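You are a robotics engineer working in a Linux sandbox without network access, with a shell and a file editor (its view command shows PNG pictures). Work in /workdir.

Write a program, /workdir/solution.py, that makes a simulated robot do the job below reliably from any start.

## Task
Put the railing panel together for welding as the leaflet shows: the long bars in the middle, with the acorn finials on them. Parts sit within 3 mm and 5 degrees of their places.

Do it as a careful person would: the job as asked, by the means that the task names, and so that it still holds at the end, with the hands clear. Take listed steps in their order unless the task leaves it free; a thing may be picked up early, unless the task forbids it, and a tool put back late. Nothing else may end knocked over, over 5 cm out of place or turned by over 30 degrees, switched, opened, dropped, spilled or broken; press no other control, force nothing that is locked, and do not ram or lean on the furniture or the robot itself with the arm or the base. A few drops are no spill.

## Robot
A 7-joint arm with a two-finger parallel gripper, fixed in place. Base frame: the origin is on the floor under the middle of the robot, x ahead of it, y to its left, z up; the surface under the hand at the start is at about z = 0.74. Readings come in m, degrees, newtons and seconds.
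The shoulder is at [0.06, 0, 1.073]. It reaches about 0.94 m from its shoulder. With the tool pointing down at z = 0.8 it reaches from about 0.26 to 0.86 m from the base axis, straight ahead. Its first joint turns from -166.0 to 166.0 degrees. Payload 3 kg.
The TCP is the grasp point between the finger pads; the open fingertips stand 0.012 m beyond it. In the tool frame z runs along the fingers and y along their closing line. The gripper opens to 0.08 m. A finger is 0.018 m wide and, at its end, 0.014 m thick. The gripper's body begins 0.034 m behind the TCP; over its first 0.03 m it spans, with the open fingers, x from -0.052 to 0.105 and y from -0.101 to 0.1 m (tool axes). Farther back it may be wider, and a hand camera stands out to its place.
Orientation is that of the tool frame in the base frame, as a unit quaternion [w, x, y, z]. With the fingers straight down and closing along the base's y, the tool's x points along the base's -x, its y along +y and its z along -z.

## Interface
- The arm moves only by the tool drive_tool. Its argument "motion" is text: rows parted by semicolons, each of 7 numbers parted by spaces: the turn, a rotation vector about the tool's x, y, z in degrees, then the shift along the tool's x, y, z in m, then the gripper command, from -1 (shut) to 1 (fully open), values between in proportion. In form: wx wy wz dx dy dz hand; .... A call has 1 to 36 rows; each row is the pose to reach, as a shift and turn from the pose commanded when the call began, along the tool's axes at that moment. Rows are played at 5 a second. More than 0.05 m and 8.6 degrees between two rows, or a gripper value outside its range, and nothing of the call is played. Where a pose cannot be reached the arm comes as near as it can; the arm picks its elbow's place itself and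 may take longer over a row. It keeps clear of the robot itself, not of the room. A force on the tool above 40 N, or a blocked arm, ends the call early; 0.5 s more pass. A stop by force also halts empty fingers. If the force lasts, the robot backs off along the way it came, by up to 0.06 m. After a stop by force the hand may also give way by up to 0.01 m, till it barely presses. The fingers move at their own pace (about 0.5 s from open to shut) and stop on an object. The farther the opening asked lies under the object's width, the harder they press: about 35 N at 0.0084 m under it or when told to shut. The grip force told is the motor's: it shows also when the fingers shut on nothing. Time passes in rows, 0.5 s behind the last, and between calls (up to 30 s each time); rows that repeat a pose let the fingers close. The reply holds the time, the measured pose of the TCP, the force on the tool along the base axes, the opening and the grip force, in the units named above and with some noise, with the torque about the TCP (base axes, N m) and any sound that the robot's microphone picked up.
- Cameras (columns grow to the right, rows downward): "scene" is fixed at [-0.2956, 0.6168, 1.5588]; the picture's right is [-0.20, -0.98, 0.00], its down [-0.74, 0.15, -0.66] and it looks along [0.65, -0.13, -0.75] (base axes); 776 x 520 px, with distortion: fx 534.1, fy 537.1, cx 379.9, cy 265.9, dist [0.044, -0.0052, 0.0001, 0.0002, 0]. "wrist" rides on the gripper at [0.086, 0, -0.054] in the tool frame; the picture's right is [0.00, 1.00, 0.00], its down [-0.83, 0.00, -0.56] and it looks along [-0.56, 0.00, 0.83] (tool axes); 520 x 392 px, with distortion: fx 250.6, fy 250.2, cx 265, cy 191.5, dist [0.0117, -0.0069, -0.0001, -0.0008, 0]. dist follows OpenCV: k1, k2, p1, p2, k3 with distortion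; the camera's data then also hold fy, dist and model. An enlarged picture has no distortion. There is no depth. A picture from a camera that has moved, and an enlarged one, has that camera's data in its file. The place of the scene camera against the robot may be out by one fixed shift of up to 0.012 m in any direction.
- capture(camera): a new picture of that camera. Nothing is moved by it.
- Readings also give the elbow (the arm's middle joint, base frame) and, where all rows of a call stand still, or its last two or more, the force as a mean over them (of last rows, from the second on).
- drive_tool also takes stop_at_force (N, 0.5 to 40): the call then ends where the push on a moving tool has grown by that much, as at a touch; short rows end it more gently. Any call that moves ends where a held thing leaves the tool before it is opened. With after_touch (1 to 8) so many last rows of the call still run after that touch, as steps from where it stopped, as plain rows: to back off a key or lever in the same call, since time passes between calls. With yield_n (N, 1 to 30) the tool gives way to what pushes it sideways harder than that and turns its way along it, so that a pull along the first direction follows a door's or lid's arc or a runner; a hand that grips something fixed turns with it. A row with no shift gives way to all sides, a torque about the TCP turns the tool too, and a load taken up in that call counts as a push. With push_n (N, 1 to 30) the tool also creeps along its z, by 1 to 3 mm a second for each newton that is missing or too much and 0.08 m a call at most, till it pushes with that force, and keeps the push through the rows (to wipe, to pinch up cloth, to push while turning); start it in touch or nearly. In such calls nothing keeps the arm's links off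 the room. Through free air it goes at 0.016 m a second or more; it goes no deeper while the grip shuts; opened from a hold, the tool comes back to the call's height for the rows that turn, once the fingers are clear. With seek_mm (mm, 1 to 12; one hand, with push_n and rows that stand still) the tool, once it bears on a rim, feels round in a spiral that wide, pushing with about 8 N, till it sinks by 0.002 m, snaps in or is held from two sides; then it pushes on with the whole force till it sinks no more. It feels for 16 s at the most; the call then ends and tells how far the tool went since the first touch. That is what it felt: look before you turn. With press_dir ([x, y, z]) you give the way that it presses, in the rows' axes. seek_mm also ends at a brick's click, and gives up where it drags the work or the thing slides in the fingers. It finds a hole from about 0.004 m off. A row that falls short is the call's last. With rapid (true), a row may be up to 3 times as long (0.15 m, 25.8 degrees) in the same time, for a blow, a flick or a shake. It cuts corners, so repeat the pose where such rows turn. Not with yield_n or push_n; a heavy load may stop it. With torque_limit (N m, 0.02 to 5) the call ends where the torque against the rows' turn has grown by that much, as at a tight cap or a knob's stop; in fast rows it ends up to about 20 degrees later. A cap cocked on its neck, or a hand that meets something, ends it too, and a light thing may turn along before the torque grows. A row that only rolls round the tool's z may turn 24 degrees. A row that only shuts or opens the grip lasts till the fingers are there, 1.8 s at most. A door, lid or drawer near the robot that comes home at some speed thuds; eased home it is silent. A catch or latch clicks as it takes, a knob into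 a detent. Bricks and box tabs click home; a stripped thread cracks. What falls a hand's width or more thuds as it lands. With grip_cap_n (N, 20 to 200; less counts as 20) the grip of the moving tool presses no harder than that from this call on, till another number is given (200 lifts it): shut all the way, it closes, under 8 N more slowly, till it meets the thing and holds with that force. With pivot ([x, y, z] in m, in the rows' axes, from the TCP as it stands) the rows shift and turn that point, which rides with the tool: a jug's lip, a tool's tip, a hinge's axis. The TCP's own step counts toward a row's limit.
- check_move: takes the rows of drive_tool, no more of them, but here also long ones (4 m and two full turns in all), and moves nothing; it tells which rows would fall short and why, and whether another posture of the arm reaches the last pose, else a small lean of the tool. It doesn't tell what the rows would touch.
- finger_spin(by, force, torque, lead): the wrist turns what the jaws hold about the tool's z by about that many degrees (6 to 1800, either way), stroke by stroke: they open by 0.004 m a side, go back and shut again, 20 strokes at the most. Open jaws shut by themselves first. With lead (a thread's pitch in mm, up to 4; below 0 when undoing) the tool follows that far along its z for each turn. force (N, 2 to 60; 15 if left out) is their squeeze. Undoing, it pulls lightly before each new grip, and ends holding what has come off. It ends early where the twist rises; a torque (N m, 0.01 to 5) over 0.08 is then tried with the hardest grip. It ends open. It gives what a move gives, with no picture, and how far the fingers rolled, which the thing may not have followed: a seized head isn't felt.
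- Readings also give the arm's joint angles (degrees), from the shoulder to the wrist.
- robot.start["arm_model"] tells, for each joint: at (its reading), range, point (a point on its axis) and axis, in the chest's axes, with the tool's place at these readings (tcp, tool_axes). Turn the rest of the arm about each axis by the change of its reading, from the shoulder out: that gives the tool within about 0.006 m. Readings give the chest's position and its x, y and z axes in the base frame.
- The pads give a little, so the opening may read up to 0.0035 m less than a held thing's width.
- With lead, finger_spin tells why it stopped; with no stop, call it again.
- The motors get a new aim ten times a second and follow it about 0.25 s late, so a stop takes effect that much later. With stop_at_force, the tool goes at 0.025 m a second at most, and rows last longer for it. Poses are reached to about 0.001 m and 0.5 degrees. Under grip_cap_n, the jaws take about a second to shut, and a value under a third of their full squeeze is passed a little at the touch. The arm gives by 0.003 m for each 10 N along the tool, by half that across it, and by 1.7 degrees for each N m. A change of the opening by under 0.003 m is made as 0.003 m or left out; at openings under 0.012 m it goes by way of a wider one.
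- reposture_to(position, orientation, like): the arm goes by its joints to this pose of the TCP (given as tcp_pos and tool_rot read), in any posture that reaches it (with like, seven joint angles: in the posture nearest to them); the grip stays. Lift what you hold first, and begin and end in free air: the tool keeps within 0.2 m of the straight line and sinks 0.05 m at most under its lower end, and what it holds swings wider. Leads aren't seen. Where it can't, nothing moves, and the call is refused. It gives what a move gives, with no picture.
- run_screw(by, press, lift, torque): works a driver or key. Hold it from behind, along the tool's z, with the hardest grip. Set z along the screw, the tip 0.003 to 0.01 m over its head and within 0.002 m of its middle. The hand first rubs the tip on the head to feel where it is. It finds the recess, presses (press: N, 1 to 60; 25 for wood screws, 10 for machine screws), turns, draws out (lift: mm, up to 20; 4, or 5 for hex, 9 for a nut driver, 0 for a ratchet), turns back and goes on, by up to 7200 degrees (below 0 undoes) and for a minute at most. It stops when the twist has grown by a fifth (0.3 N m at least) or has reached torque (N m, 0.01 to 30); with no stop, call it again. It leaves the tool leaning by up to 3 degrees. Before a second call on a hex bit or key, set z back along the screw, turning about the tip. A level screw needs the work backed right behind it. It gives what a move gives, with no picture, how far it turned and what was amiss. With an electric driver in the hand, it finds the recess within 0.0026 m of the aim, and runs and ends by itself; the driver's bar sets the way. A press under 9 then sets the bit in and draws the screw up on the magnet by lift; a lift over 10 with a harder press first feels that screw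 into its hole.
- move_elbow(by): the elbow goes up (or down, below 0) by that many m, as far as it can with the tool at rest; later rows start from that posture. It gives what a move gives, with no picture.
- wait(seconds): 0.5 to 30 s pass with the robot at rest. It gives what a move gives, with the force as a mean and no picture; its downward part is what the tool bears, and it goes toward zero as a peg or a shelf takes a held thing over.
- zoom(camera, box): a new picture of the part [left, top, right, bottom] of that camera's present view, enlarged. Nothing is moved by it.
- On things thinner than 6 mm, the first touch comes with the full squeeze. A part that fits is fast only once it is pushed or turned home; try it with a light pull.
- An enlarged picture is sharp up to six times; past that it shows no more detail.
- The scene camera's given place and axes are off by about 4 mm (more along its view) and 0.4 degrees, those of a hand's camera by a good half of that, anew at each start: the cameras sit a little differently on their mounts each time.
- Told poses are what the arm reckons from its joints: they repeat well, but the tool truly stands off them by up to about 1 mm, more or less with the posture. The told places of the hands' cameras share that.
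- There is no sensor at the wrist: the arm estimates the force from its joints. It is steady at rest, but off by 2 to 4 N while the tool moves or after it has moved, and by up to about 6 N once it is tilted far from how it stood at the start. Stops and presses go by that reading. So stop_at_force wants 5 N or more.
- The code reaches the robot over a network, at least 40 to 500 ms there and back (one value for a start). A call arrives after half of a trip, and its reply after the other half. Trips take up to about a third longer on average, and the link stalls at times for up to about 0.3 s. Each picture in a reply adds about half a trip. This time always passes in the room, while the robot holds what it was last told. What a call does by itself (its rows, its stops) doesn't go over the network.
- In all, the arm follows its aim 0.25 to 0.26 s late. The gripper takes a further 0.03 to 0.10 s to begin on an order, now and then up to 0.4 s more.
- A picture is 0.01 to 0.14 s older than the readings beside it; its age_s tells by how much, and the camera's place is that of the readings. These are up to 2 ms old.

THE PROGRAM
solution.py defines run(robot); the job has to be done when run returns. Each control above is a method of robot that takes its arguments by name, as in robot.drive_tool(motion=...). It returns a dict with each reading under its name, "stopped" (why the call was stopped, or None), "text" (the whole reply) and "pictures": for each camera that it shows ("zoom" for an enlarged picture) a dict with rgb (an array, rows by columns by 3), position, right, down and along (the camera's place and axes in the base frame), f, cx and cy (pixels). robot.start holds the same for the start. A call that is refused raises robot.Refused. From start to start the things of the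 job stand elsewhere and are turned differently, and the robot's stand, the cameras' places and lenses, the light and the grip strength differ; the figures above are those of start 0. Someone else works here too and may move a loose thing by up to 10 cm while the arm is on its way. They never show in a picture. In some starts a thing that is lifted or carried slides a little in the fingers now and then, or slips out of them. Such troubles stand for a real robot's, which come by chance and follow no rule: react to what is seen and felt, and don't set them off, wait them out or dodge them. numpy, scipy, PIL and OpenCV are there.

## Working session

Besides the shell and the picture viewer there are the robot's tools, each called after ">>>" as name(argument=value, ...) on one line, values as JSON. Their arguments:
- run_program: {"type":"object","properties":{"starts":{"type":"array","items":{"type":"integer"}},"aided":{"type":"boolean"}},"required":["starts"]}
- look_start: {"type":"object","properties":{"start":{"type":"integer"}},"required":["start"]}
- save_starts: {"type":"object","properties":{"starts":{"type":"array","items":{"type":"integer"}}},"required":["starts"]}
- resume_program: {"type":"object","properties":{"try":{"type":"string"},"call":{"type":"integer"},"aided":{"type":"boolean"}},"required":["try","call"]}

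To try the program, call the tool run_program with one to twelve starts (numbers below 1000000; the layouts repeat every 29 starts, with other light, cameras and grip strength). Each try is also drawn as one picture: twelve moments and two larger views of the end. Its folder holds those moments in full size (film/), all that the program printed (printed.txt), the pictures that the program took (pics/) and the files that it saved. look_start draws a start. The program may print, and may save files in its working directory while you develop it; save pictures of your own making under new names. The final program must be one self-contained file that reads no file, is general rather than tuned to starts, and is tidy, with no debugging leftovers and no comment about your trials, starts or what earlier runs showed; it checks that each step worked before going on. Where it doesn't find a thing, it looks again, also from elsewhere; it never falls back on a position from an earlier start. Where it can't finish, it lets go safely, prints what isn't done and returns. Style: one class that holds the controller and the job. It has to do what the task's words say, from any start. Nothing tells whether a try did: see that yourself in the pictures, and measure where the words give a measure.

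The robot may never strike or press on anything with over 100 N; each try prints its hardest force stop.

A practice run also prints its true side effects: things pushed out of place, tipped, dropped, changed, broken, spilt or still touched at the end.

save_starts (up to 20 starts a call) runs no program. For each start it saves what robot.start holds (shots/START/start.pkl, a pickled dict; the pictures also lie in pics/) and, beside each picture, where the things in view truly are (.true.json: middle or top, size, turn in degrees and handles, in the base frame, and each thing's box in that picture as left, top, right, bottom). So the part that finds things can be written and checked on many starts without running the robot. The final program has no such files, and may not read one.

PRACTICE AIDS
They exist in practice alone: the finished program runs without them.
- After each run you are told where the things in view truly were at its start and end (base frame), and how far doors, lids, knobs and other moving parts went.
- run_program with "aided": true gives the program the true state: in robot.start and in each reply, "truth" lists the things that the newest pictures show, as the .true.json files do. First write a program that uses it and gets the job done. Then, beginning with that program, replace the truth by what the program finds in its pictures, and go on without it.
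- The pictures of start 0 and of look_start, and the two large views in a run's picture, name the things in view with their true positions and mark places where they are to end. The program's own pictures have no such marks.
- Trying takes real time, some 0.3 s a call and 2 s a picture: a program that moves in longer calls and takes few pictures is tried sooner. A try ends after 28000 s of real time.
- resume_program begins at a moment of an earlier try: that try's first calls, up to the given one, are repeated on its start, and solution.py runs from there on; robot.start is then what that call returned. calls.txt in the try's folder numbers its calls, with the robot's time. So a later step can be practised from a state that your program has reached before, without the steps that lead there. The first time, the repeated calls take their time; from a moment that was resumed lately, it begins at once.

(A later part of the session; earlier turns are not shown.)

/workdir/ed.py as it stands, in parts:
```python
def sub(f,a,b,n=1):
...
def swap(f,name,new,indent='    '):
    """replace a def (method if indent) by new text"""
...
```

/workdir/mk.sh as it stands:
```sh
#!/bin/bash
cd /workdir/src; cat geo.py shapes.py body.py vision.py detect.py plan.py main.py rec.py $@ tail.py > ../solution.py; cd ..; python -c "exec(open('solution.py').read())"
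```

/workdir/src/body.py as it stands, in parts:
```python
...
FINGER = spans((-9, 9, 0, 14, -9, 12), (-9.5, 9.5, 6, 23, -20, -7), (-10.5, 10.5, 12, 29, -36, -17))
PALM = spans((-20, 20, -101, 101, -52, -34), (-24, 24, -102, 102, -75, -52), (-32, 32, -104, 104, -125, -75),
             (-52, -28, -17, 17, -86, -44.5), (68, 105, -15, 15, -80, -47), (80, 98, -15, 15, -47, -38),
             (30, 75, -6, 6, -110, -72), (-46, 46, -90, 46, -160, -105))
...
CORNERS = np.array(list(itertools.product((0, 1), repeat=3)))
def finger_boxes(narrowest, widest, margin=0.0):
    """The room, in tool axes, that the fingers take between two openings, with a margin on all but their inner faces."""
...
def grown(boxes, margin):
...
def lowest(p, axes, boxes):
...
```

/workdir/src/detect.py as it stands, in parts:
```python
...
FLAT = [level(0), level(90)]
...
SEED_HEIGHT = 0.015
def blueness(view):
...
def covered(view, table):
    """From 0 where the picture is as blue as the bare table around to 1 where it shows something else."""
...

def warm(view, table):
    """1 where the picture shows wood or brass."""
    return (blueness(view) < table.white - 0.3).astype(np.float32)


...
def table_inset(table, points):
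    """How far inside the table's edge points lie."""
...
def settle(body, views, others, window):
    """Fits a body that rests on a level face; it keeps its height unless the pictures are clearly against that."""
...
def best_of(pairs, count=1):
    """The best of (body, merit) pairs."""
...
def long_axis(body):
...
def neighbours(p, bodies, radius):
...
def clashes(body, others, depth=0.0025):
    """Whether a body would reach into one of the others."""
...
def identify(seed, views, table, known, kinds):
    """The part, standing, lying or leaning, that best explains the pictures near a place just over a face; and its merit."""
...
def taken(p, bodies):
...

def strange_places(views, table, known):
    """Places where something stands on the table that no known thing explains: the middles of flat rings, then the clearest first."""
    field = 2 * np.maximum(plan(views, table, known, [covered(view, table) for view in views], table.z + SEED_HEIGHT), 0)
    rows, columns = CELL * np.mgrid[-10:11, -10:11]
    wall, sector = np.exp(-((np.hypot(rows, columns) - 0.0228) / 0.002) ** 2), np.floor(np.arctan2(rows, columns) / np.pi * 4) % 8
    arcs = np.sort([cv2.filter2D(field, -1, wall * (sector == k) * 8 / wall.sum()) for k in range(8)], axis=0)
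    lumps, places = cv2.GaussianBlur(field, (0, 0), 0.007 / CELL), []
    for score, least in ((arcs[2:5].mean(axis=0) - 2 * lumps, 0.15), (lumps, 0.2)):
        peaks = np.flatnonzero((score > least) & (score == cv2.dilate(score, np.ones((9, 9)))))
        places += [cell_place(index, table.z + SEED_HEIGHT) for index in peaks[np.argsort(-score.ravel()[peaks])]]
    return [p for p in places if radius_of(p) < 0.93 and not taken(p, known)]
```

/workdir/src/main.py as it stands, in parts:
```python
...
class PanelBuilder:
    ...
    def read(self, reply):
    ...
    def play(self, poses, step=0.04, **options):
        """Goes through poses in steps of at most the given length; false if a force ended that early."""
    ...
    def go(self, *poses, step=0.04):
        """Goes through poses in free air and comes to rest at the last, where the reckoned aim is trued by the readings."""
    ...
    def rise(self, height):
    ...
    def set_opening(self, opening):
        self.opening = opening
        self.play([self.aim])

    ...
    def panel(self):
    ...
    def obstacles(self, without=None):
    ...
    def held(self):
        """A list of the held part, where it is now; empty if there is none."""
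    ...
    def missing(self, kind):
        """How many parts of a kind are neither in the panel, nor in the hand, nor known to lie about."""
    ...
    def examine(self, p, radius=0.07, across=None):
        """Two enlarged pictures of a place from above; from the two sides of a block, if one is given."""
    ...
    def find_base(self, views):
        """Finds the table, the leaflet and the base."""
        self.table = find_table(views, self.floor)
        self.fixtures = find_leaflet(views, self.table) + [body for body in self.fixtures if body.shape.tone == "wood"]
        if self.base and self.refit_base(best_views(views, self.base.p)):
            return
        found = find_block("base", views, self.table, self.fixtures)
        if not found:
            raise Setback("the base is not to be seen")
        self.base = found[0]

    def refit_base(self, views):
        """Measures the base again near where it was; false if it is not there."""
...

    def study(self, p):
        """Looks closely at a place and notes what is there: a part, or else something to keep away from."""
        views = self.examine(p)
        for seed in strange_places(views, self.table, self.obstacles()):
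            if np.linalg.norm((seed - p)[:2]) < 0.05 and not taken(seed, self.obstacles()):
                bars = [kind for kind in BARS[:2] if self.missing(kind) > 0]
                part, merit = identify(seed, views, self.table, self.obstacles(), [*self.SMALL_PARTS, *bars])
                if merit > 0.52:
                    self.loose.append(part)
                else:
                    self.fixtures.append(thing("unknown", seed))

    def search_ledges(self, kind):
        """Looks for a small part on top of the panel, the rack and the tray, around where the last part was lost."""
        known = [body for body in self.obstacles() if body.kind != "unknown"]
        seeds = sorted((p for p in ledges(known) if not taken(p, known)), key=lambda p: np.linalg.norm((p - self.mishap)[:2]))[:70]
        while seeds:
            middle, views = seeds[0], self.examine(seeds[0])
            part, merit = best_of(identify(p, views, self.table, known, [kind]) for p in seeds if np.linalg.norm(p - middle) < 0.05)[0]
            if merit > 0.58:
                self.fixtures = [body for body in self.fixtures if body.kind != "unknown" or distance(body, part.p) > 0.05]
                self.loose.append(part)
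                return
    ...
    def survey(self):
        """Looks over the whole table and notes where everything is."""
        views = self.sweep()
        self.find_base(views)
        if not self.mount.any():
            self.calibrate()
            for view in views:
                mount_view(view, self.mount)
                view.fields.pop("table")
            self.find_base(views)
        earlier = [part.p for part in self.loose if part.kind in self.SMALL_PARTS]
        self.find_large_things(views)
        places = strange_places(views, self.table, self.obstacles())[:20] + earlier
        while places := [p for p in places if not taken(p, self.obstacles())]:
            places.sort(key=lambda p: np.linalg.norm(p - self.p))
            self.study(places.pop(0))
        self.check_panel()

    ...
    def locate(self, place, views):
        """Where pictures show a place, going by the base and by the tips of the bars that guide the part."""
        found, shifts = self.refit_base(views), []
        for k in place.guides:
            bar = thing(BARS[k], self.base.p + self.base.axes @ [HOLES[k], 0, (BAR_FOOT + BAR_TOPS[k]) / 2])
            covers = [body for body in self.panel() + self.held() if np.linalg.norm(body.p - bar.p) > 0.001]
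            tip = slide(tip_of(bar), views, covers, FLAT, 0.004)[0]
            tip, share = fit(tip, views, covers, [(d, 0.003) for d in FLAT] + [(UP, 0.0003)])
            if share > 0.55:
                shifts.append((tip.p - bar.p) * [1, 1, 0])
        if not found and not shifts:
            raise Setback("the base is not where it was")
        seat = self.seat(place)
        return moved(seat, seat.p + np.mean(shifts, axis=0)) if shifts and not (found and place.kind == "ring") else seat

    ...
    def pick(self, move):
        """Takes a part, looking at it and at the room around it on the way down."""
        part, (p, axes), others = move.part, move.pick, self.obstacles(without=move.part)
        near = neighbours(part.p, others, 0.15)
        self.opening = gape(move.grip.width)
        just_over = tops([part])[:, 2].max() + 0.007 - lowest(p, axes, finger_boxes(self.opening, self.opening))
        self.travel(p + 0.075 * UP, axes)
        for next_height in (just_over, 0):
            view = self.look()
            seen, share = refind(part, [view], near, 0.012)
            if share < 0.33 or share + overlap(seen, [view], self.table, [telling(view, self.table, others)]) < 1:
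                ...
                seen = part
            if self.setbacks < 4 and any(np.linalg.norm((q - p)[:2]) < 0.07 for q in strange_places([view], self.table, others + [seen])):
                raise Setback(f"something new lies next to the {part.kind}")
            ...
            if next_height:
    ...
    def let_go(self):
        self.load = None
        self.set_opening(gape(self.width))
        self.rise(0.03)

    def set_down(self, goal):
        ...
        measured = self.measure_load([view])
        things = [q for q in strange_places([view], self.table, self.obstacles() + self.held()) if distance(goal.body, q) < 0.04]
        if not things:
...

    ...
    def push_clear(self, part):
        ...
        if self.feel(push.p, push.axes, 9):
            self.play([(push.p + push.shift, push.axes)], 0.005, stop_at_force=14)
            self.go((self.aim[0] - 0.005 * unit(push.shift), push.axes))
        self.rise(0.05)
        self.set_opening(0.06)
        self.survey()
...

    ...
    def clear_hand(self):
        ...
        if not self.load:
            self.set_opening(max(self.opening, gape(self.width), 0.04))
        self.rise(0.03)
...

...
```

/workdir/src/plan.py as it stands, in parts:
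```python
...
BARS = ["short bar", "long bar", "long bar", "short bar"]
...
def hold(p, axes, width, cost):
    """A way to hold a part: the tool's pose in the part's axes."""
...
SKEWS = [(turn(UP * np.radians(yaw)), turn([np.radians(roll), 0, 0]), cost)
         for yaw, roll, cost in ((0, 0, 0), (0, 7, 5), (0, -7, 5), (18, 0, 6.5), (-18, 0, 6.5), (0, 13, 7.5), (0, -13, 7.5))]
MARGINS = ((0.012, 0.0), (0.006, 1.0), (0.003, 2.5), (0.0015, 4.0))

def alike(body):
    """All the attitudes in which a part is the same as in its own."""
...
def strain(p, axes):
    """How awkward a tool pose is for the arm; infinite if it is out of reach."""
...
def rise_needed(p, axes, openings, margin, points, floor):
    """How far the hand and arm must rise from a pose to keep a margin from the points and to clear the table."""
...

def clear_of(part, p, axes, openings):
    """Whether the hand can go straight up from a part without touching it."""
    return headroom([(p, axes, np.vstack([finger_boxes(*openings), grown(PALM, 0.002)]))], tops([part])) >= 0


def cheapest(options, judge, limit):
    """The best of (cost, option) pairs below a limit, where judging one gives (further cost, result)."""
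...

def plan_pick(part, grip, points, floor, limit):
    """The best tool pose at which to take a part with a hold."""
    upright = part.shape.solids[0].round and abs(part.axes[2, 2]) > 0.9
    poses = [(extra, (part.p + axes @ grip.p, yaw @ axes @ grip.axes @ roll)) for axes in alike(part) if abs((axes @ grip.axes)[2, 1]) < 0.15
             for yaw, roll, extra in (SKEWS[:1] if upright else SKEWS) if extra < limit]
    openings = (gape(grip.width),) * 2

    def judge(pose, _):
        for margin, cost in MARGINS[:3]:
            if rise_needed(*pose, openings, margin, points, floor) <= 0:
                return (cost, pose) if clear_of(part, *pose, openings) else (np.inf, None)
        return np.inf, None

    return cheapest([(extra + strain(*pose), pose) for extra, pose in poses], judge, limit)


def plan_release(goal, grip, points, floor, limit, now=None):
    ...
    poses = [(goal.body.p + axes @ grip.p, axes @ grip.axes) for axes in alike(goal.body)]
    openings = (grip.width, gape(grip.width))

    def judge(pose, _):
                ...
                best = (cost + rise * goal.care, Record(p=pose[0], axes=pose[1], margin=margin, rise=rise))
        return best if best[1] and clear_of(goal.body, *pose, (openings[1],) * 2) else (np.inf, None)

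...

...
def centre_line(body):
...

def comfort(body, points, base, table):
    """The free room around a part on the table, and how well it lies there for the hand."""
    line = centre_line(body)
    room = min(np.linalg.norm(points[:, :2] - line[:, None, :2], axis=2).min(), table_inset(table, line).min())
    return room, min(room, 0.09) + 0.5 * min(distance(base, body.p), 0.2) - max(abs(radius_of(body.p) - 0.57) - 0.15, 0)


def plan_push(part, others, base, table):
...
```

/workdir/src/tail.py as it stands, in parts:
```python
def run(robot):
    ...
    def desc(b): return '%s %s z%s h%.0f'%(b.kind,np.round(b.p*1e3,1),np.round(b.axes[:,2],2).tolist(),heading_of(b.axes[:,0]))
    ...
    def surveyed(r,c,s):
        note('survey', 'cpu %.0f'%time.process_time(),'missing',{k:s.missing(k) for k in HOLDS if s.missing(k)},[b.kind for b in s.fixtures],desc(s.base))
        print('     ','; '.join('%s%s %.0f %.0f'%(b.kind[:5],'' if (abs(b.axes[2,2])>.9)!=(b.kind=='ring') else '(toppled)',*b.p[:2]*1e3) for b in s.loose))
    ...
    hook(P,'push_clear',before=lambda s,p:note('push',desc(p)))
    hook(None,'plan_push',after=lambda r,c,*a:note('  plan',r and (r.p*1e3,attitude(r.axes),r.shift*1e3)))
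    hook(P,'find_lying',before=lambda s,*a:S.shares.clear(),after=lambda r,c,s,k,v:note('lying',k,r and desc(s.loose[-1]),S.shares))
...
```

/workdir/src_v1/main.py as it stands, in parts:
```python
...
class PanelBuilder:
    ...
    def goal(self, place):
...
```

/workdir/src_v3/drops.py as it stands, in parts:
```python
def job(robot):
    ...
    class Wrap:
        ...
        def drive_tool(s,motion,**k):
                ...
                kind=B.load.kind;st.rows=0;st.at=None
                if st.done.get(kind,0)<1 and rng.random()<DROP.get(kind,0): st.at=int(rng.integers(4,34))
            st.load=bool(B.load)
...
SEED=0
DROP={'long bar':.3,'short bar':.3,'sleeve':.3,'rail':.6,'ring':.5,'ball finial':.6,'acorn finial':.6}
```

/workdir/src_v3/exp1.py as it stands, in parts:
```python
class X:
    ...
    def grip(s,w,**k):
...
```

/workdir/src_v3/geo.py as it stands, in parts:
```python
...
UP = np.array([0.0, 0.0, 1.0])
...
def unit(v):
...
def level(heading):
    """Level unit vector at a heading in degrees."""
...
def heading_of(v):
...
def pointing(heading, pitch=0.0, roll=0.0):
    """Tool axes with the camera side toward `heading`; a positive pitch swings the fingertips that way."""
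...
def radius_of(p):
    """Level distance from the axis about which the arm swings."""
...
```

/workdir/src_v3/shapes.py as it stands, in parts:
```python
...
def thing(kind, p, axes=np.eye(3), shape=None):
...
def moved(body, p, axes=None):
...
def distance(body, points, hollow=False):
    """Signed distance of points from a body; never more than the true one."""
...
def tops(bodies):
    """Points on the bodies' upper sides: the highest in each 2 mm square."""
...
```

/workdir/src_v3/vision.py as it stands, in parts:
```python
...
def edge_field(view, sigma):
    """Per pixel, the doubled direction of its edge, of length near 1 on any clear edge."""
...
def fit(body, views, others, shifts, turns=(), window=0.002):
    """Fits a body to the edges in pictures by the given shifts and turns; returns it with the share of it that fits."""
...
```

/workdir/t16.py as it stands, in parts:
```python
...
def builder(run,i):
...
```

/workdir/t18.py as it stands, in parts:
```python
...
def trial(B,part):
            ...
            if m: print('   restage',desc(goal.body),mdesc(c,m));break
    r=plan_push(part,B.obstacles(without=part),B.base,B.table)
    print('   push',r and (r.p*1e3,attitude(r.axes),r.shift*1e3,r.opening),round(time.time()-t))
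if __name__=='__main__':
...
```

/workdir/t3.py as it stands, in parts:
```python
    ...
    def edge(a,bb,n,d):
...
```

View /workdir/v/a.png

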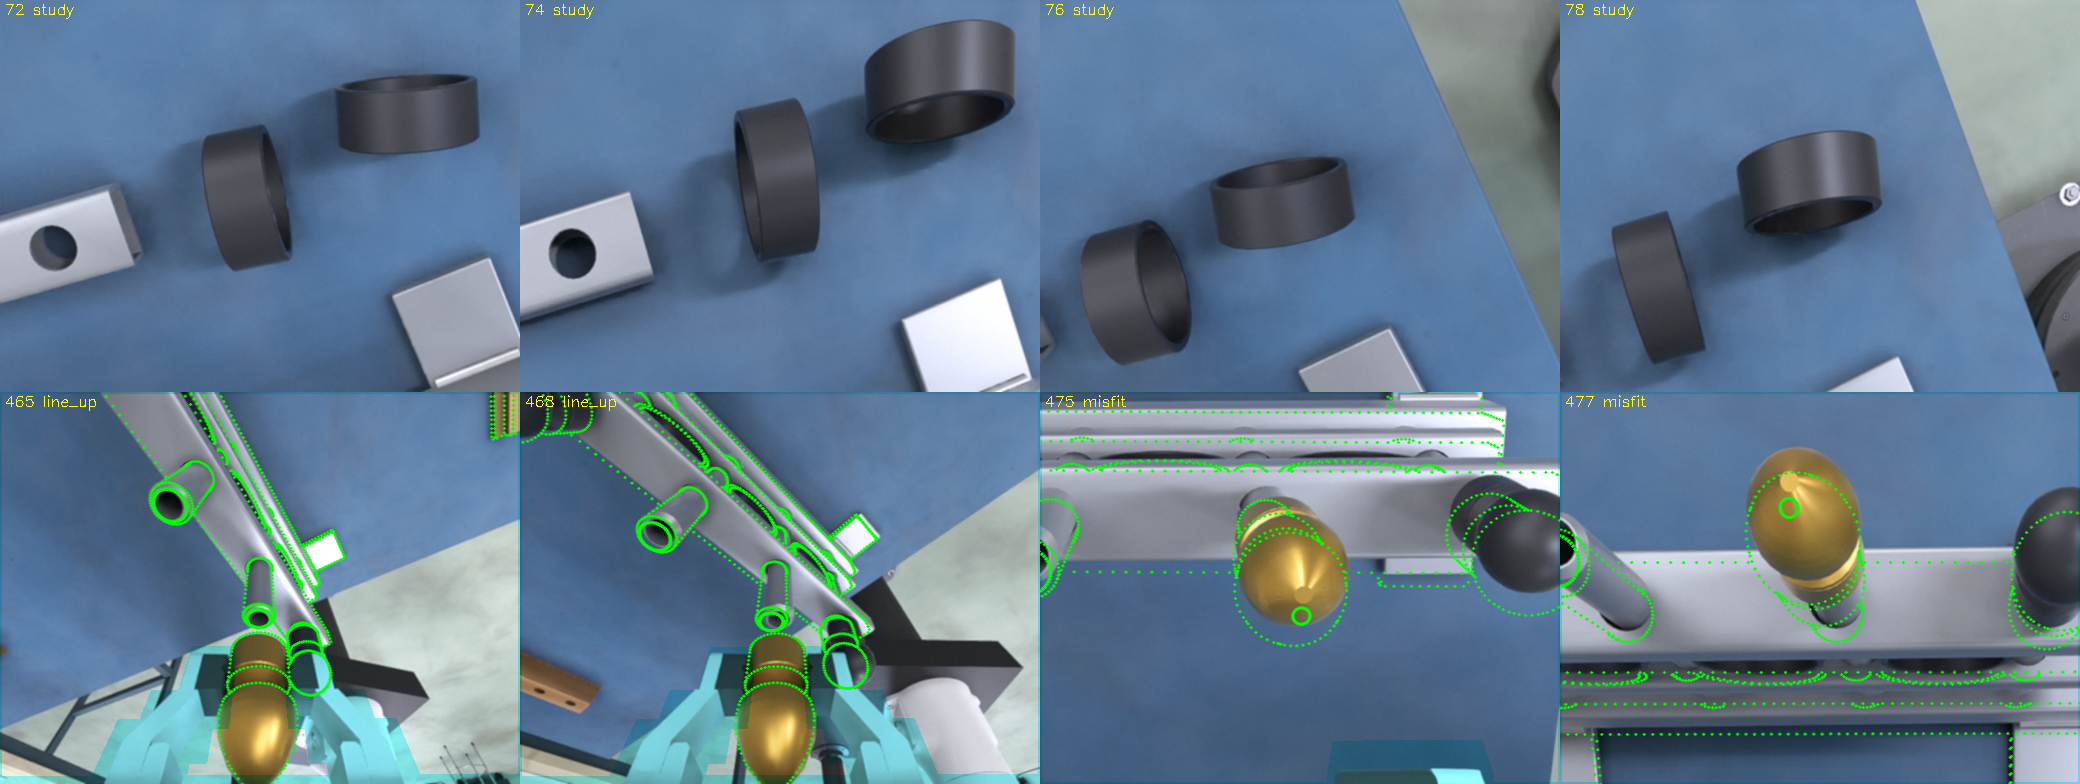

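```bash
cd /workdir && cp -r src src_v4 && cat ed.py && python - <<'E'
from ed import *
sub('detect','return (blueness(view) < table.white - 0.3).astype(np.float32)','return (blueness(view) < table.white - 0.15).astype(np.float32)')
sub('detect','''def warm(view, table):''','''def outlined(view, table):
    """Like `covered`, but without the glare, which fades into the bare table with no edge between."""
    blue = cv2.GaussianBlur(blueness(view), (0, 0), 1.5) - table.white
    even = (np.linalg.norm(edge_field(view, 2.0), axis=2) < 0.6) & (np.hypot(*np.gradient(blue)) < 0.03) & (blue > 0.06)
    labels = ndimage.label(cv2.morphologyEx(even.astype(np.uint8), cv2.MORPH_OPEN, np.ones((5, 5))))[0]
    bare = np.bincount(labels.ravel(), (0.75 - covered(view, table)).ravel()) > 100
    bare[0] = False
    return covered(view, table) * (1 - cv2.dilate(bare[labels].astype(np.uint8), np.ones((5, 5))))


def warm(view, table):''')
sub('detect','def strange_places(views, table, known):','def strange_places(views, table, known, image=covered):')
sub('detect','[covered(view, table) for view in views], table.z + SEED_HEIGHT), 0)','[image(view, table) for view in views], table.z + SEED_HEIGHT), 0)')

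sub('plan','''MARGINS = ((0.012, 0.0), (0.006, 1.0), (0.003, 2.5), (0.0015, 4.0))''','''# Margins that the hand keeps from other things, with their costs.
MARGINS = ((0.012, 0.0), (0.006, 1.0), (0.003, 2.5), (0.0015, 4.0))
# How much wider than a part the fingers open for it, as a rule and in a tight spot.
GAPE, TIGHT_GAPE = 0.016, 0.007''')
swap('plan','gape','')
swap('plan','plan_pick','''def plan_pick(part, grip, points, floor, limit):
    """The best tool pose and opening with which to take a part with a hold."""
    upright = part.shape.solids[0].round and abs(part.axes[2, 2]) > 0.9
    poses = [(extra, (part.p + axes @ grip.p, yaw @ axes @ grip.axes @ roll)) for axes in alike(part) if abs((axes @ grip.axes)[2, 1]) < 0.15
             for yaw, roll, extra in (SKEWS[:1] if upright else SKEWS) if extra < limit]

    def judge(pose, _):
        for gape, (margin, cost) in zip((GAPE, GAPE, GAPE, TIGHT_GAPE), MARGINS):
            opening = grip.width + gape
            if rise_needed(*pose, (opening, opening), margin, points, floor) <= 0:
                return (cost * GAPE / gape, (*pose, opening)) if clear_of(part, *pose, opening) else (np.inf, None)
        return np.inf, None

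    return cheapest([(extra + strain(*pose), pose) for extra, pose in poses], judge, limit)
''')
sub('plan','''def clear_of(part, p, axes, openings):''','''def clear_of(part, p, axes, opening):''')
sub('plan','np.vstack([finger_boxes(*openings), grown(PALM, 0.002)])','np.vstack([finger_boxes(opening, opening), grown(PALM, 0.002)])')
sub('plan','openings = (grip.width, gape(grip.width))','openings = (grip.width, grip.width + GAPE)')
sub('plan','clear_of(goal.body, *pose, (openings[1],) * 2)','clear_of(goal.body, *pose, openings[1])')
swap('plan','comfort','''def comfort(body, points, base, table):
    """The least free room around a part on the table, and how well it lies there for the hand."""
    line = centre_line(body)
    rooms = np.minimum(np.linalg.norm(points[:, :2] - line[:, None, :2], axis=2).min(axis=1), table_inset(table, line))
    ease = np.minimum(rooms, 0.09).mean() + 0.5 * min(distance(base, body.p), 0.2) - max(abs(radius_of(body.p) - 0.57) - 0.15, 0)
    return rooms.min(), ease
''')
swap('plan','plan_push','''def slides(part, others, base, table):
    """For each heading, the free slide that brings a part to where it lies best: heading, length and gain."""
    points = tops(neighbours(part.p, others, 0.5))
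    present = comfort(part, points, base, table)[1]
    least_inset = min(table_inset(table, centre_line(part)).min() - 0.006, 0.03)
    for way in np.arange(0, 360, 22.5) + heading_of(long_axis(part)):
        gains = []
        for length in np.arange(0.02, 0.21, 0.02):
            body = moved(part, part.p + length * level(way))
            if clashes(body, others) or table_inset(table, centre_line(body)).min() < least_inset:
                break
            gains.append((length, comfort(body, points, base, table)[1] - present - 0.15 * length))
        for length, gain in best_of(gains):
            yield way, length, gain


def shoves(part, own, way, base, floor):
    """Ways to set the fingertips behind a part, to push it along a heading or to tip a rail off its edge."""
    ahead, long = level(way), part.shape.half.max() > 0.05
    slant = abs(ahead @ long_axis(part))
    if long and 0.2 < slant < 0.95:
        return
    broadside = long and slant < 0.5
    tipping = broadside and part.kind == "rail" and abs(part.axes[2, 2]) < 0.5
    rear = part.p + ahead * ((own - part.p) @ ahead).min()
    headings = np.append(way + np.arange(0, 360, 90), heading_of(base.axes[:, 1]) + np.array([0, 180]))
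    for heading, pitch in itertools.product(headings, (0, 20, -20, 40, 52)):
        axes, opening = pointing(heading, pitch), 0.05 * (broadside and abs(ahead @ level(heading)) > 0.99)
        tips = finger_boxes(opening, opening)[::len(FINGER), CORNERS, range(3)].reshape(-1, 3) @ axes.T
        p = rear - ahead * ((tips @ ahead).max() + 0.008)
        p[2] = floor + (0.02 if tipping else 0.003) - tips[:, 2].min()
        yield Record(p=p, axes=axes, opening=opening, squeeze=opening, run_up=0.008, worth=0.05 * tipping)


def drags(part, own):
    """Ways to take a long part between the fingertips, anywhere along it, to draw it over the table."""
    along = long_axis(part)
    if part.shape.half.max() < 0.05 or abs(along[2]) > 0.3:
        return
    opening = np.ptp(own @ level(heading_of(along) + 90)) + TIGHT_GAPE
    for station, about, pitch, depth in itertools.product(np.linspace(-0.9, 0.9, 7), (0, 180), (0, 25, -25), (0.004, 0.001)):
        axes = pointing(heading_of(along) + about, pitch)
        p = part.p + along * station * part.shape.half.max() - UP * (depth + lowest(np.zeros(3), axes, FINGER))
        yield Record(p=p, axes=axes, opening=opening, squeeze=0.0, run_up=0.0, worth=0.01 + depth - 0.005 * abs(station))


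def plan_push(part, others, base, table):
    """The best way to slide a part over the table to where it lies better, or to tip a rail off its edge."""
    points, own, pushes = tops(neighbours(part.p, others, 0.5)), tops([part]), []
    for way, length, gain in slides(part, others, base, table):
        for push in itertools.chain(shoves(part, own, way, base, table.z), drags(part, own)):
            push.shift = level(way) * (length + push.run_up)
            if max(gain, gain + push.worth - 0.02) > 0.005:
                pushes.append((max(strain(push.p, push.axes), strain(push.p + push.shift, push.axes)) - 200 * (gain + push.worth), push))

    def judge(push, _):
        stations = [(0, np.vstack([points, own])), *((t, points) for t in np.linspace(0.125, 1, 8))]
        free = all(rise_needed(push.p + t * push.shift, push.axes, (push.opening,) * 2, 0.002, near, table.z) <= 0 for t, near in stations)
        return (0, push) if free else (np.inf, None)

    return cheapest(pushes, judge, 40)[1]
''')

sub('main','part, (p, axes), others = move.part, move.pick, self.obstacles(without=move.part)','part, others = move.part, self.obstacles(without=move.part)\n        p, axes, self.opening = move.pick')
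sub('main','        self.opening = gape(move.grip.width)\n','')
sub('main','''            if self.setbacks < 4 and any(np.linalg.norm((q - p)[:2]) < 0.07 for q in strange_places([view], self.table, others + [seen])):''','''            if self.setbacks < 2 and places_near(p, 0.07, strange_places([view], self.table, others + [seen], outlined)):''')
sub('main','self.set_opening(gape(self.width))','self.set_opening(self.width + GAPE)')
sub('main','self.set_opening(max(self.opening, gape(self.width), 0.04))','self.set_opening(self.opening or max(self.width + TIGHT_GAPE, 0.04))')
sub('main','''        self.opening = opening
        self.play([self.aim])''','''        self.opening = min(opening, 0.08)
        self.play([self.aim])''')
sub('main','self.obstacles() + self.held()) if distance','self.obstacles() + self.held(), outlined) if distance')
sub('detect','''def strange_places(''','''def places_near(p, radius, places):
    return [q for q in places if np.linalg.norm((q - p)[:2]) < radius]


def strange_places(''')
swap('main','study','''    def study(self, p):
        """Looks closely at a place and notes the parts that are there; returns the pictures."""
        views = self.examine(p)
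        for seed in places_near(p, 0.05, strange_places(views, self.table, self.obstacles())):
            if not taken(seed, self.obstacles()):
                bars = [kind for kind in BARS[:2] if self.missing(kind) > 0]
                part, merit = identify(seed, views, self.table, self.obstacles(), [*self.SMALL_PARTS, *bars])
                if merit > 0.52:
                    self.loose.append(part)
        return views

    def find_small_things(self, places):
        """Studies places in turn; what is seen there but is no part is noted as something to keep away from."""
        studies = []
        while places := [p for p in places if not taken(p, self.obstacles())]:
            nearest = min(places, key=lambda p: np.linalg.norm(p - self.p))
            studies.append((nearest, self.study(nearest)))
            places = [p for p in places if np.linalg.norm(p - nearest) > 0.025]
        for p, views in studies:
            seeds = places_near(p, 0.05, strange_places(views, self.table, self.obstacles()))
            self.fixtures += [thing("unknown", seed) for seed in seeds]
''','    ')
sub('main','''        places = strange_places(views, self.table, self.obstacles())[:20] + earlier
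        while places := [p for p in places if not taken(p, self.obstacles())]:
            places.sort(key=lambda p: np.linalg.norm(p - self.p))
            self.study(places.pop(0))
''','''        self.find_small_things(strange_places(views, self.table, self.obstacles()) + earlier)
''')
swap('main','refit_base','''    def refit_base(self, views, search=True):
        """Measures the base again where it was, and searches near there if need be; false if it is not found."""
        start = moved(self.base, np.append(self.base.p[:2], self.floor))
        base, share = fit(start, views, self.panel()[1:], [(d, 0.001) for d in FLAT] + [(UP, 0.0007)], [(UP, 0.12)], 0.005)
        if share < 0.6 and search:
            base, share = best_of([(base, share + 0.05), settle(start, views, self.panel()[1:], 0.008)])[0]
        if share > 0.5:
            self.base = base
        return share > 0.5
''','    ')
sub('main','found, shifts = self.refit_base(views), []','found, shifts = self.refit_base(views, search=not place.guides), []')
sub('main','''            self.play([(push.p + push.shift, push.axes)], 0.005, stop_at_force=14)
            self.go((self.aim[0] - 0.005 * unit(push.shift), push.axes))
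        self.rise(0.05)
        self.set_opening(0.06)''','''            self.set_opening(push.squeeze)
            self.play([(push.p + push.shift, push.axes)], 0.005, stop_at_force=14)
            self.set_opening(push.opening)
            self.go((self.aim[0] - push.run_up / 2 * unit(push.shift), push.axes))
        self.rise(0.05)
        self.set_opening(0.06)''')
E
grep -n "gape(" src/*.py | grep -v exp; ./mk.sh; cat > t36.py <<'E'
from t18 import *
B=builder('011_start40',803)
for part in [p for p in B.loose if p.kind=='rail']: trial(B,part)
B=builder('010_start33',772)
for part in [p for p in B.loose if p.kind=='ball finial']: trial(B,part)
B=builder('010_start36',540)
for part in [p for p in B.loose if p.kind=='rail']: trial(B,part)
E
python t36.py
```

```text
def sub(f,a,b,n=1):
    s=open('/workdir/src/'+f).read(); assert s.count(a)>=1,(f,a); open('/workdir/src/'+f,'w').write(s.replace(a,b) if n==0 else s.replace(a,b,n))
def swap(f,name,new,indent='    '):
    """replace a def (method if indent) by new text"""
    import re
    s=open('/workdir/src/'+f).read()
    a=s.index('\n'+indent+'def '+name+'(')+1
    m=re.search(r'\n\n'+(indent+r'(def |# )' if indent else r'\n\S'),s[a:])
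    b=a+m.start()+1 if m else len(s)
    open('/workdir/src/'+f,'w').write(s[:a]+new.lstrip('\n')+s[b:])
src/main.py:375:        self.opening = gape(move.grip.width)
src/main.py:466:        self.set_opening(gape(self.width))
src/main.py:589:            self.set_opening(max(self.opening, gape(self.width), 0.04))
src/plan.py:103:def gape(width):
src/plan.py:130:    openings = (gape(grip.width),) * 2
src/plan.py:144:    openings = (grip.width, gape(grip.width))
rail [ 478.3 -399.9  747.4] z[0.0, 0.0, 1.0] h3 direct (inf, None)
   push None 10
ball finial [777.3 380.6 752.4] z[0.94, -0.34, 0.06] h-20 direct (inf, None)
   push (array([756.76, 425.03, 756.72]), array([216.93, -20.  ,  -0.  ]), array([  53.68, -116.2 ,    0.  ]), np.float64(0.0)) 26
ball finial [515.5 263.  752.6] z[-0.36, -0.93, 0.05] h-151 direct (inf, None)
   restage ball finial [600.3 412.9 752.8] z[-0.61, 0.79, 0.06] h127 (np.float64(29.0), ('pick', array([231.,  54.,  -2.]), 'grip', array([ -8. ,   0. , -13.9]), 'rel', array([127.,  55.,  -0.]), 0.012, 0))
   push None 8
rail [539.7  97.2 746.6] z[0.0, 0.0, 1.0] h40 direct (inf, None)
   push (array([515.17, 126.3 , 756.99]), array([133.71,  52.  ,  -0.  ]), array([ 30.95, -36.69,   0.  ]), np.float64(0.05)) 11Traceback (most recent call last):
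  File "<stdin>", line 2, in <module>
  File "/workdir/ed.py", line 2, in sub
    s=open('/workdir/src/'+f).read(); assert s.count(a)>=1,(f,a); open('/workdir/src/'+f,'w').write(s.replace(a,b) if n==0 else s.replace(a,b,n))
      ~~~~^^^^^^^^^^^^^^^^^^^
FileNotFoundError: [Errno 2] No such file or directory: '/workdir/src/detect'
```

```bash
cd /workdir && cat > ed.py <<'E'
import re
def path(f): return '/workdir/src/'+f+('' if f.endswith('.py') else '.py')
def sub(f,a,b,n=1):
    s=open(path(f)).read(); assert s.count(a)>=1,(f,a); open(path(f),'w').write(s.replace(a,b) if n==0 else s.replace(a,b,n))
def swap(f,name,new,indent=None):
    """replace a def or method by new text"""
    s=open(path(f)).read()
    indent='    ' if '\n    def '+name+'(' in s and '\ndef '+name+'(' not in s else ''
    a=s.index('\n'+indent+'def '+name+'(')+1
    m=re.search(r'\n\n'+(indent+r'(def |# )' if indent else r'\n\S'),s[a:])
    b=a+m.start()+1 if m else len(s)
    if not new: b+=1 if indent else 2
    open(path(f),'w').write(s[:a]+new.lstrip('\n')+s[b:])
E
cat > e1.py <<'E'
from ed import *
sub('detect','return (blueness(view) < table.white - 0.3).astype(np.float32)','return (blueness(view) < table.white - 0.15).astype(np.float32)')
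sub('detect','''def warm(view, table):''','''def outlined(view, table):
    """Like `covered`, but without the glare, which fades into the bare table with no edge between."""
    blue = cv2.GaussianBlur(blueness(view), (0, 0), 1.5) - table.white
    even = (np.linalg.norm(edge_field(view, 2.0), axis=2) < 0.6) & (np.hypot(*np.gradient(blue)) < 0.03) & (blue > 0.06)
    labels = ndimage.label(cv2.morphologyEx(even.astype(np.uint8), cv2.MORPH_OPEN, np.ones((5, 5))))[0]
    bare = np.bincount(labels.ravel(), (0.75 - covered(view, table)).ravel()) > 100
    bare[0] = False
    return covered(view, table) * (1 - cv2.dilate(bare[labels].astype(np.uint8), np.ones((5, 5))))


def warm(view, table):''')
sub('detect','def strange_places(views, table, known):','def strange_places(views, table, known, image=covered):')
sub('detect','[covered(view, table) for view in views], table.z + SEED_HEIGHT), 0)','[image(view, table) for view in views], table.z + SEED_HEIGHT), 0)')

sub('plan','''MARGINS = ((0.012, 0.0), (0.006, 1.0), (0.003, 2.5), (0.0015, 4.0))''','''# Margins that the hand keeps from other things, with their costs.
MARGINS = ((0.012, 0.0), (0.006, 1.0), (0.003, 2.5), (0.0015, 4.0))
# How much wider than a part the fingers open for it, as a rule and in a tight spot.
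GAPE, TIGHT_GAPE = 0.016, 0.007''')
swap('plan','gape','')
swap('plan','plan_pick','''def plan_pick(part, grip, points, floor, limit):
    """The best tool pose and opening with which to take a part with a hold."""
    upright = part.shape.solids[0].round and abs(part.axes[2, 2]) > 0.9
    poses = [(extra, (part.p + axes @ grip.p, yaw @ axes @ grip.axes @ roll)) for axes in alike(part) if abs((axes @ grip.axes)[2, 1]) < 0.15
             for yaw, roll, extra in (SKEWS[:1] if upright else SKEWS) if extra < limit]

    def judge(pose, _):
        for gape, (margin, cost) in zip((GAPE, GAPE, GAPE, TIGHT_GAPE), MARGINS):
            opening = grip.width + gape
            if rise_needed(*pose, (opening, opening), margin, points, floor) <= 0:
                return (cost * GAPE / gape, (*pose, opening)) if clear_of(part, *pose, opening) else (np.inf, None)
        return np.inf, None

    return cheapest([(extra + strain(*pose), pose) for extra, pose in poses], judge, limit)
''')
sub('plan','''def clear_of(part, p, axes, openings):''','''def clear_of(part, p, axes, opening):''')
sub('plan','np.vstack([finger_boxes(*openings), grown(PALM, 0.002)])','np.vstack([finger_boxes(opening, opening), grown(PALM, 0.002)])')
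sub('plan','openings = (grip.width, gape(grip.width))','openings = (grip.width, grip.width + GAPE)')
sub('plan','clear_of(goal.body, *pose, (openings[1],) * 2)','clear_of(goal.body, *pose, openings[1])')
swap('plan','comfort','''def comfort(body, points, base, table):
    """The least free room around a part on the table, and how well it lies there for the hand."""
    line = centre_line(body)
    rooms = np.minimum(np.linalg.norm(points[:, :2] - line[:, None, :2], axis=2).min(axis=1), table_inset(table, line))
    ease = np.minimum(rooms, 0.09).mean() + 0.5 * min(distance(base, body.p), 0.2) - max(abs(radius_of(body.p) - 0.57) - 0.15, 0)
    return rooms.min(), ease
''')
swap('plan','plan_push','''def slides(part, others, base, table):
    """For each heading, the free slide that brings a part to where it lies best: heading, length and gain."""
    points = tops(neighbours(part.p, others, 0.5))
    present = comfort(part, points, base, table)[1]
    least_inset = min(table_inset(table, centre_line(part)).min() - 0.006, 0.03)
    for way in np.arange(0, 360, 22.5) + heading_of(long_axis(part)):
        gains = []
        for length in np.arange(0.02, 0.21, 0.02):
            body = moved(part, part.p + length * level(way))
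            if clashes(body, others) or table_inset(table, centre_line(body)).min() < least_inset:
                break
            gains.append((length, comfort(body, points, base, table)[1] - present - 0.15 * length))
        for length, gain in best_of(gains):
            yield way, length, gain


def shoves(part, own, way, base, floor):
    """Ways to set the fingertips behind a part, to push it along a heading or to tip a rail off its edge."""
    ahead, long = level(way), part.shape.half.max() > 0.05
    slant = abs(ahead @ long_axis(part))
    if long and 0.2 < slant < 0.95:
        return
    broadside = long and slant < 0.5
    tipping = broadside and part.kind == "rail" and abs(part.axes[2, 2]) < 0.5
    rear = part.p + ahead * ((own - part.p) @ ahead).min()
    headings = np.append(way + np.arange(0, 360, 90), heading_of(base.axes[:, 1]) + np.array([0, 180]))
    for heading, pitch in itertools.product(headings, (0, 20, -20, 40, 52)):
        axes, opening = pointing(heading, pitch), 0.05 * (broadside and abs(ahead @ level(heading)) > 0.99)
        tips = finger_boxes(opening, opening)[::len(FINGER), CORNERS, range(3)].reshape(-1, 3) @ axes.T
        p = rear - ahead * ((tips @ ahead).max() + 0.008)
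        p[2] = floor + (0.02 if tipping else 0.003) - tips[:, 2].min()
        yield Record(p=p, axes=axes, opening=opening, squeeze=opening, run_up=0.008, worth=0.05 * tipping)


def drags(part, own):
    """Ways to take a long part between the fingertips, anywhere along it, to draw it over the table."""
    along = long_axis(part)
    if part.shape.half.max() < 0.05 or abs(along[2]) > 0.3:
        return
    opening = np.ptp(own @ level(heading_of(along) + 90)) + TIGHT_GAPE
    for station, about, pitch, depth in itertools.product(np.linspace(-0.9, 0.9, 7), (0, 180), (0, 25, -25), (0.004, 0.001)):
        axes = pointing(heading_of(along) + about, pitch)
        p = part.p + along * station * part.shape.half.max() - UP * (depth + lowest(np.zeros(3), axes, FINGER))
        yield Record(p=p, axes=axes, opening=opening, squeeze=0.0, run_up=0.0, worth=0.01 + depth - 0.005 * abs(station))


def plan_push(part, others, base, table):
    """The best way to slide a part over the table to where it lies better, or to tip a rail off its edge."""
    points, own, pushes = tops(neighbours(part.p, others, 0.5)), tops([part]), []
    for way, length, gain in slides(part, others, base, table):
        for push in itertools.chain(shoves(part, own, way, base, table.z), drags(part, own)):
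            push.shift = level(way) * (length + push.run_up)
            if max(gain, gain + push.worth - 0.02) > 0.005:
                pushes.append((max(strain(push.p, push.axes), strain(push.p + push.shift, push.axes)) - 200 * (gain + push.worth), push))

    def judge(push, _):
        stations = [(0, np.vstack([points, own])), *((t, points) for t in np.linspace(0.125, 1, 8))]
        free = all(rise_needed(push.p + t * push.shift, push.axes, (push.opening,) * 2, 0.002, near, table.z) <= 0 for t, near in stations)
        return (0, push) if free else (np.inf, None)

    return cheapest(pushes, judge, 40)[1]
''')

sub('main','part, (p, axes), others = move.part, move.pick, self.obstacles(without=move.part)','part, others = move.part, self.obstacles(without=move.part)\n        p, axes, self.opening = move.pick')
sub('main','        self.opening = gape(move.grip.width)\n','')
sub('main','''            if self.setbacks < 4 and any(np.linalg.norm((q - p)[:2]) < 0.07 for q in strange_places([view], self.table, others + [seen])):''','''            if self.setbacks < 2 and places_near(p, 0.07, strange_places([view], self.table, others + [seen], outlined)):''')
sub('main','self.set_opening(gape(self.width))','self.set_opening(self.width + GAPE)')
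sub('main','self.set_opening(max(self.opening, gape(self.width), 0.04))','self.set_opening(self.opening or max(self.width + TIGHT_GAPE, 0.03))')
sub('main','''        self.opening = opening
        self.play([self.aim])''','''        self.opening = min(opening, 0.08)
        self.play([self.aim])''')
sub('main','self.obstacles() + self.held()) if distance','self.obstacles() + self.held(), outlined) if distance')
sub('detect','''def strange_places(''','''def places_near(p, radius, places):
    return [q for q in places if np.linalg.norm((q - p)[:2]) < radius]


def strange_places(''')
swap('main','study','''    def study(self, p):
        """Looks closely at a place and notes the parts that are there; returns the pictures."""
        views = self.examine(p)
        for seed in places_near(p, 0.05, strange_places(views, self.table, self.obstacles())):
            if not taken(seed, self.obstacles()):
                bars = [kind for kind in BARS[:2] if self.missing(kind) > 0]
                part, merit = identify(seed, views, self.table, self.obstacles(), [*self.SMALL_PARTS, *bars])
                if merit > 0.52:
                    self.loose.append(part)
        return views

    def find_small_things(self, places):
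        """Studies places in turn; what is seen there but is no part is noted as something to keep away from."""
        studies = []
        while places := [p for p in places if not taken(p, self.obstacles())]:
            nearest = min(places, key=lambda p: np.linalg.norm(p - self.p))
            studies.append((nearest, self.study(nearest)))
            places = [p for p in places if np.linalg.norm(p - nearest) > 0.025]
        for p, views in studies:
            seeds = places_near(p, 0.05, strange_places(views, self.table, self.obstacles()))
            self.fixtures += [thing("unknown", seed) for seed in seeds]
''')
sub('main','''        places = strange_places(views, self.table, self.obstacles())[:20] + earlier
        while places := [p for p in places if not taken(p, self.obstacles())]:
            places.sort(key=lambda p: np.linalg.norm(p - self.p))
            self.study(places.pop(0))
''','''        self.find_small_things(strange_places(views, self.table, self.obstacles()) + earlier)
''')
swap('main','refit_base','''    def refit_base(self, views, search=True):
        """Measures the base again where it was, and searches near there if need be; false if it is not found."""
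        start = moved(self.base, np.append(self.base.p[:2], self.floor))
        base, share = fit(start, views, self.panel()[1:], [(d, 0.001) for d in FLAT] + [(UP, 0.0007)], [(UP, 0.12)], 0.005)
        if share < 0.6 and search:
            base, share = best_of([(base, share + 0.05), settle(start, views, self.panel()[1:], 0.008)])[0]
        if share > 0.5:
            self.base = base
        return share > 0.5
''')
sub('main','found, shifts = self.refit_base(views), []','found, shifts = self.refit_base(views, search=not place.guides), []')
sub('main','''            self.play([(push.p + push.shift, push.axes)], 0.005, stop_at_force=14)
            self.go((self.aim[0] - 0.005 * unit(push.shift), push.axes))
        self.rise(0.05)
        self.set_opening(0.06)''','''            self.set_opening(push.squeeze)
            self.play([(push.p + push.shift, push.axes)], 0.005, stop_at_force=14)
            self.set_opening(push.opening)
            self.go((self.aim[0] - push.run_up / 2 * unit(push.shift), push.axes))
        self.rise(0.05)
        self.set_opening(0.06)''')
E
python e1.py; grep -n "gape(" src/*.py | grep -v exp; sed -i 's/r and (r.p\*1e3,attitude(r.axes),r.shift\*1e3,r.opening)/r and (r.p*1e3,attitude(r.axes),r.shift*1e3,r.opening,r.squeeze)/' t18.py; ./mk.sh; python t36.py
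```

```text
rail [ 478.3 -399.9  747.4] z[0.0, 0.0, 1.0] h3 direct (inf, None)
   push (array([ 515.79, -398.16,  758.37]), array([182.73,   0.  ,  -0.  ]), array([53.81, 59.2 ,  0.  ]), np.float64(0.03700000000000008), 0.0) 13
ball finial [777.3 380.6 752.4] z[0.94, -0.34, 0.06] h-20 direct (inf, None)
   push (array([756.76, 425.03, 756.72]), array([216.93, -20.  ,  -0.  ]), array([ 45.29, -98.04,   0.  ]), np.float64(0.0), np.float64(0.0)) 26
ball finial [515.5 263.  752.6] z[-0.36, -0.93, 0.05] h-151 direct (inf, None)
   restage ball finial [600.3 412.9 752.8] z[-0.61, 0.79, 0.06] h127 (np.float64(29.0), ('pick', array([231.,  54.,  -2.]), 'grip', array([ -8. ,   0. , -13.9]), 'rel', array([127.,  55.,  -0.]), 0.012, 0))
   push None 9
rail [539.7  97.2 746.6] z[0.0, 0.0, 1.0] h40 direct (inf, None)
   push (array([515.17, 126.3 , 756.99]), array([133.71,  52.  ,  -0.  ]), array([ 30.95, -36.69,   0.  ]), np.float64(0.05), np.float64(0.05)) 13
```

```bash
cd /workdir && python - <<'E'
from ed import *
sub('drops','rng.integers(4,34)','rng.integers(3,24)')
sub('drops',"DROP={'long bar':.3,'short bar':.3,'sleeve':.3,'rail':.6,'ring':.5,'ball finial':.6,'acorn finial':.6}","DROP={'long bar':.15,'short bar':.15,'sleeve':.25,'rail':.3,'ring':.3,'ball finial':.35,'acorn finial':.35}")
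sub('tail',"[b.kind for b in s.fixtures],desc(s.base))","[b.kind if b.kind!='unknown' else (b.p[:2]*1e3).round().tolist() for b in s.fixtures],desc(s.base))")
sub('tail',"r.shift*1e3)))","r.shift*1e3,r.opening,r.squeeze)))")
E
./mk.sh drops.py
```

```text
(no output)
```

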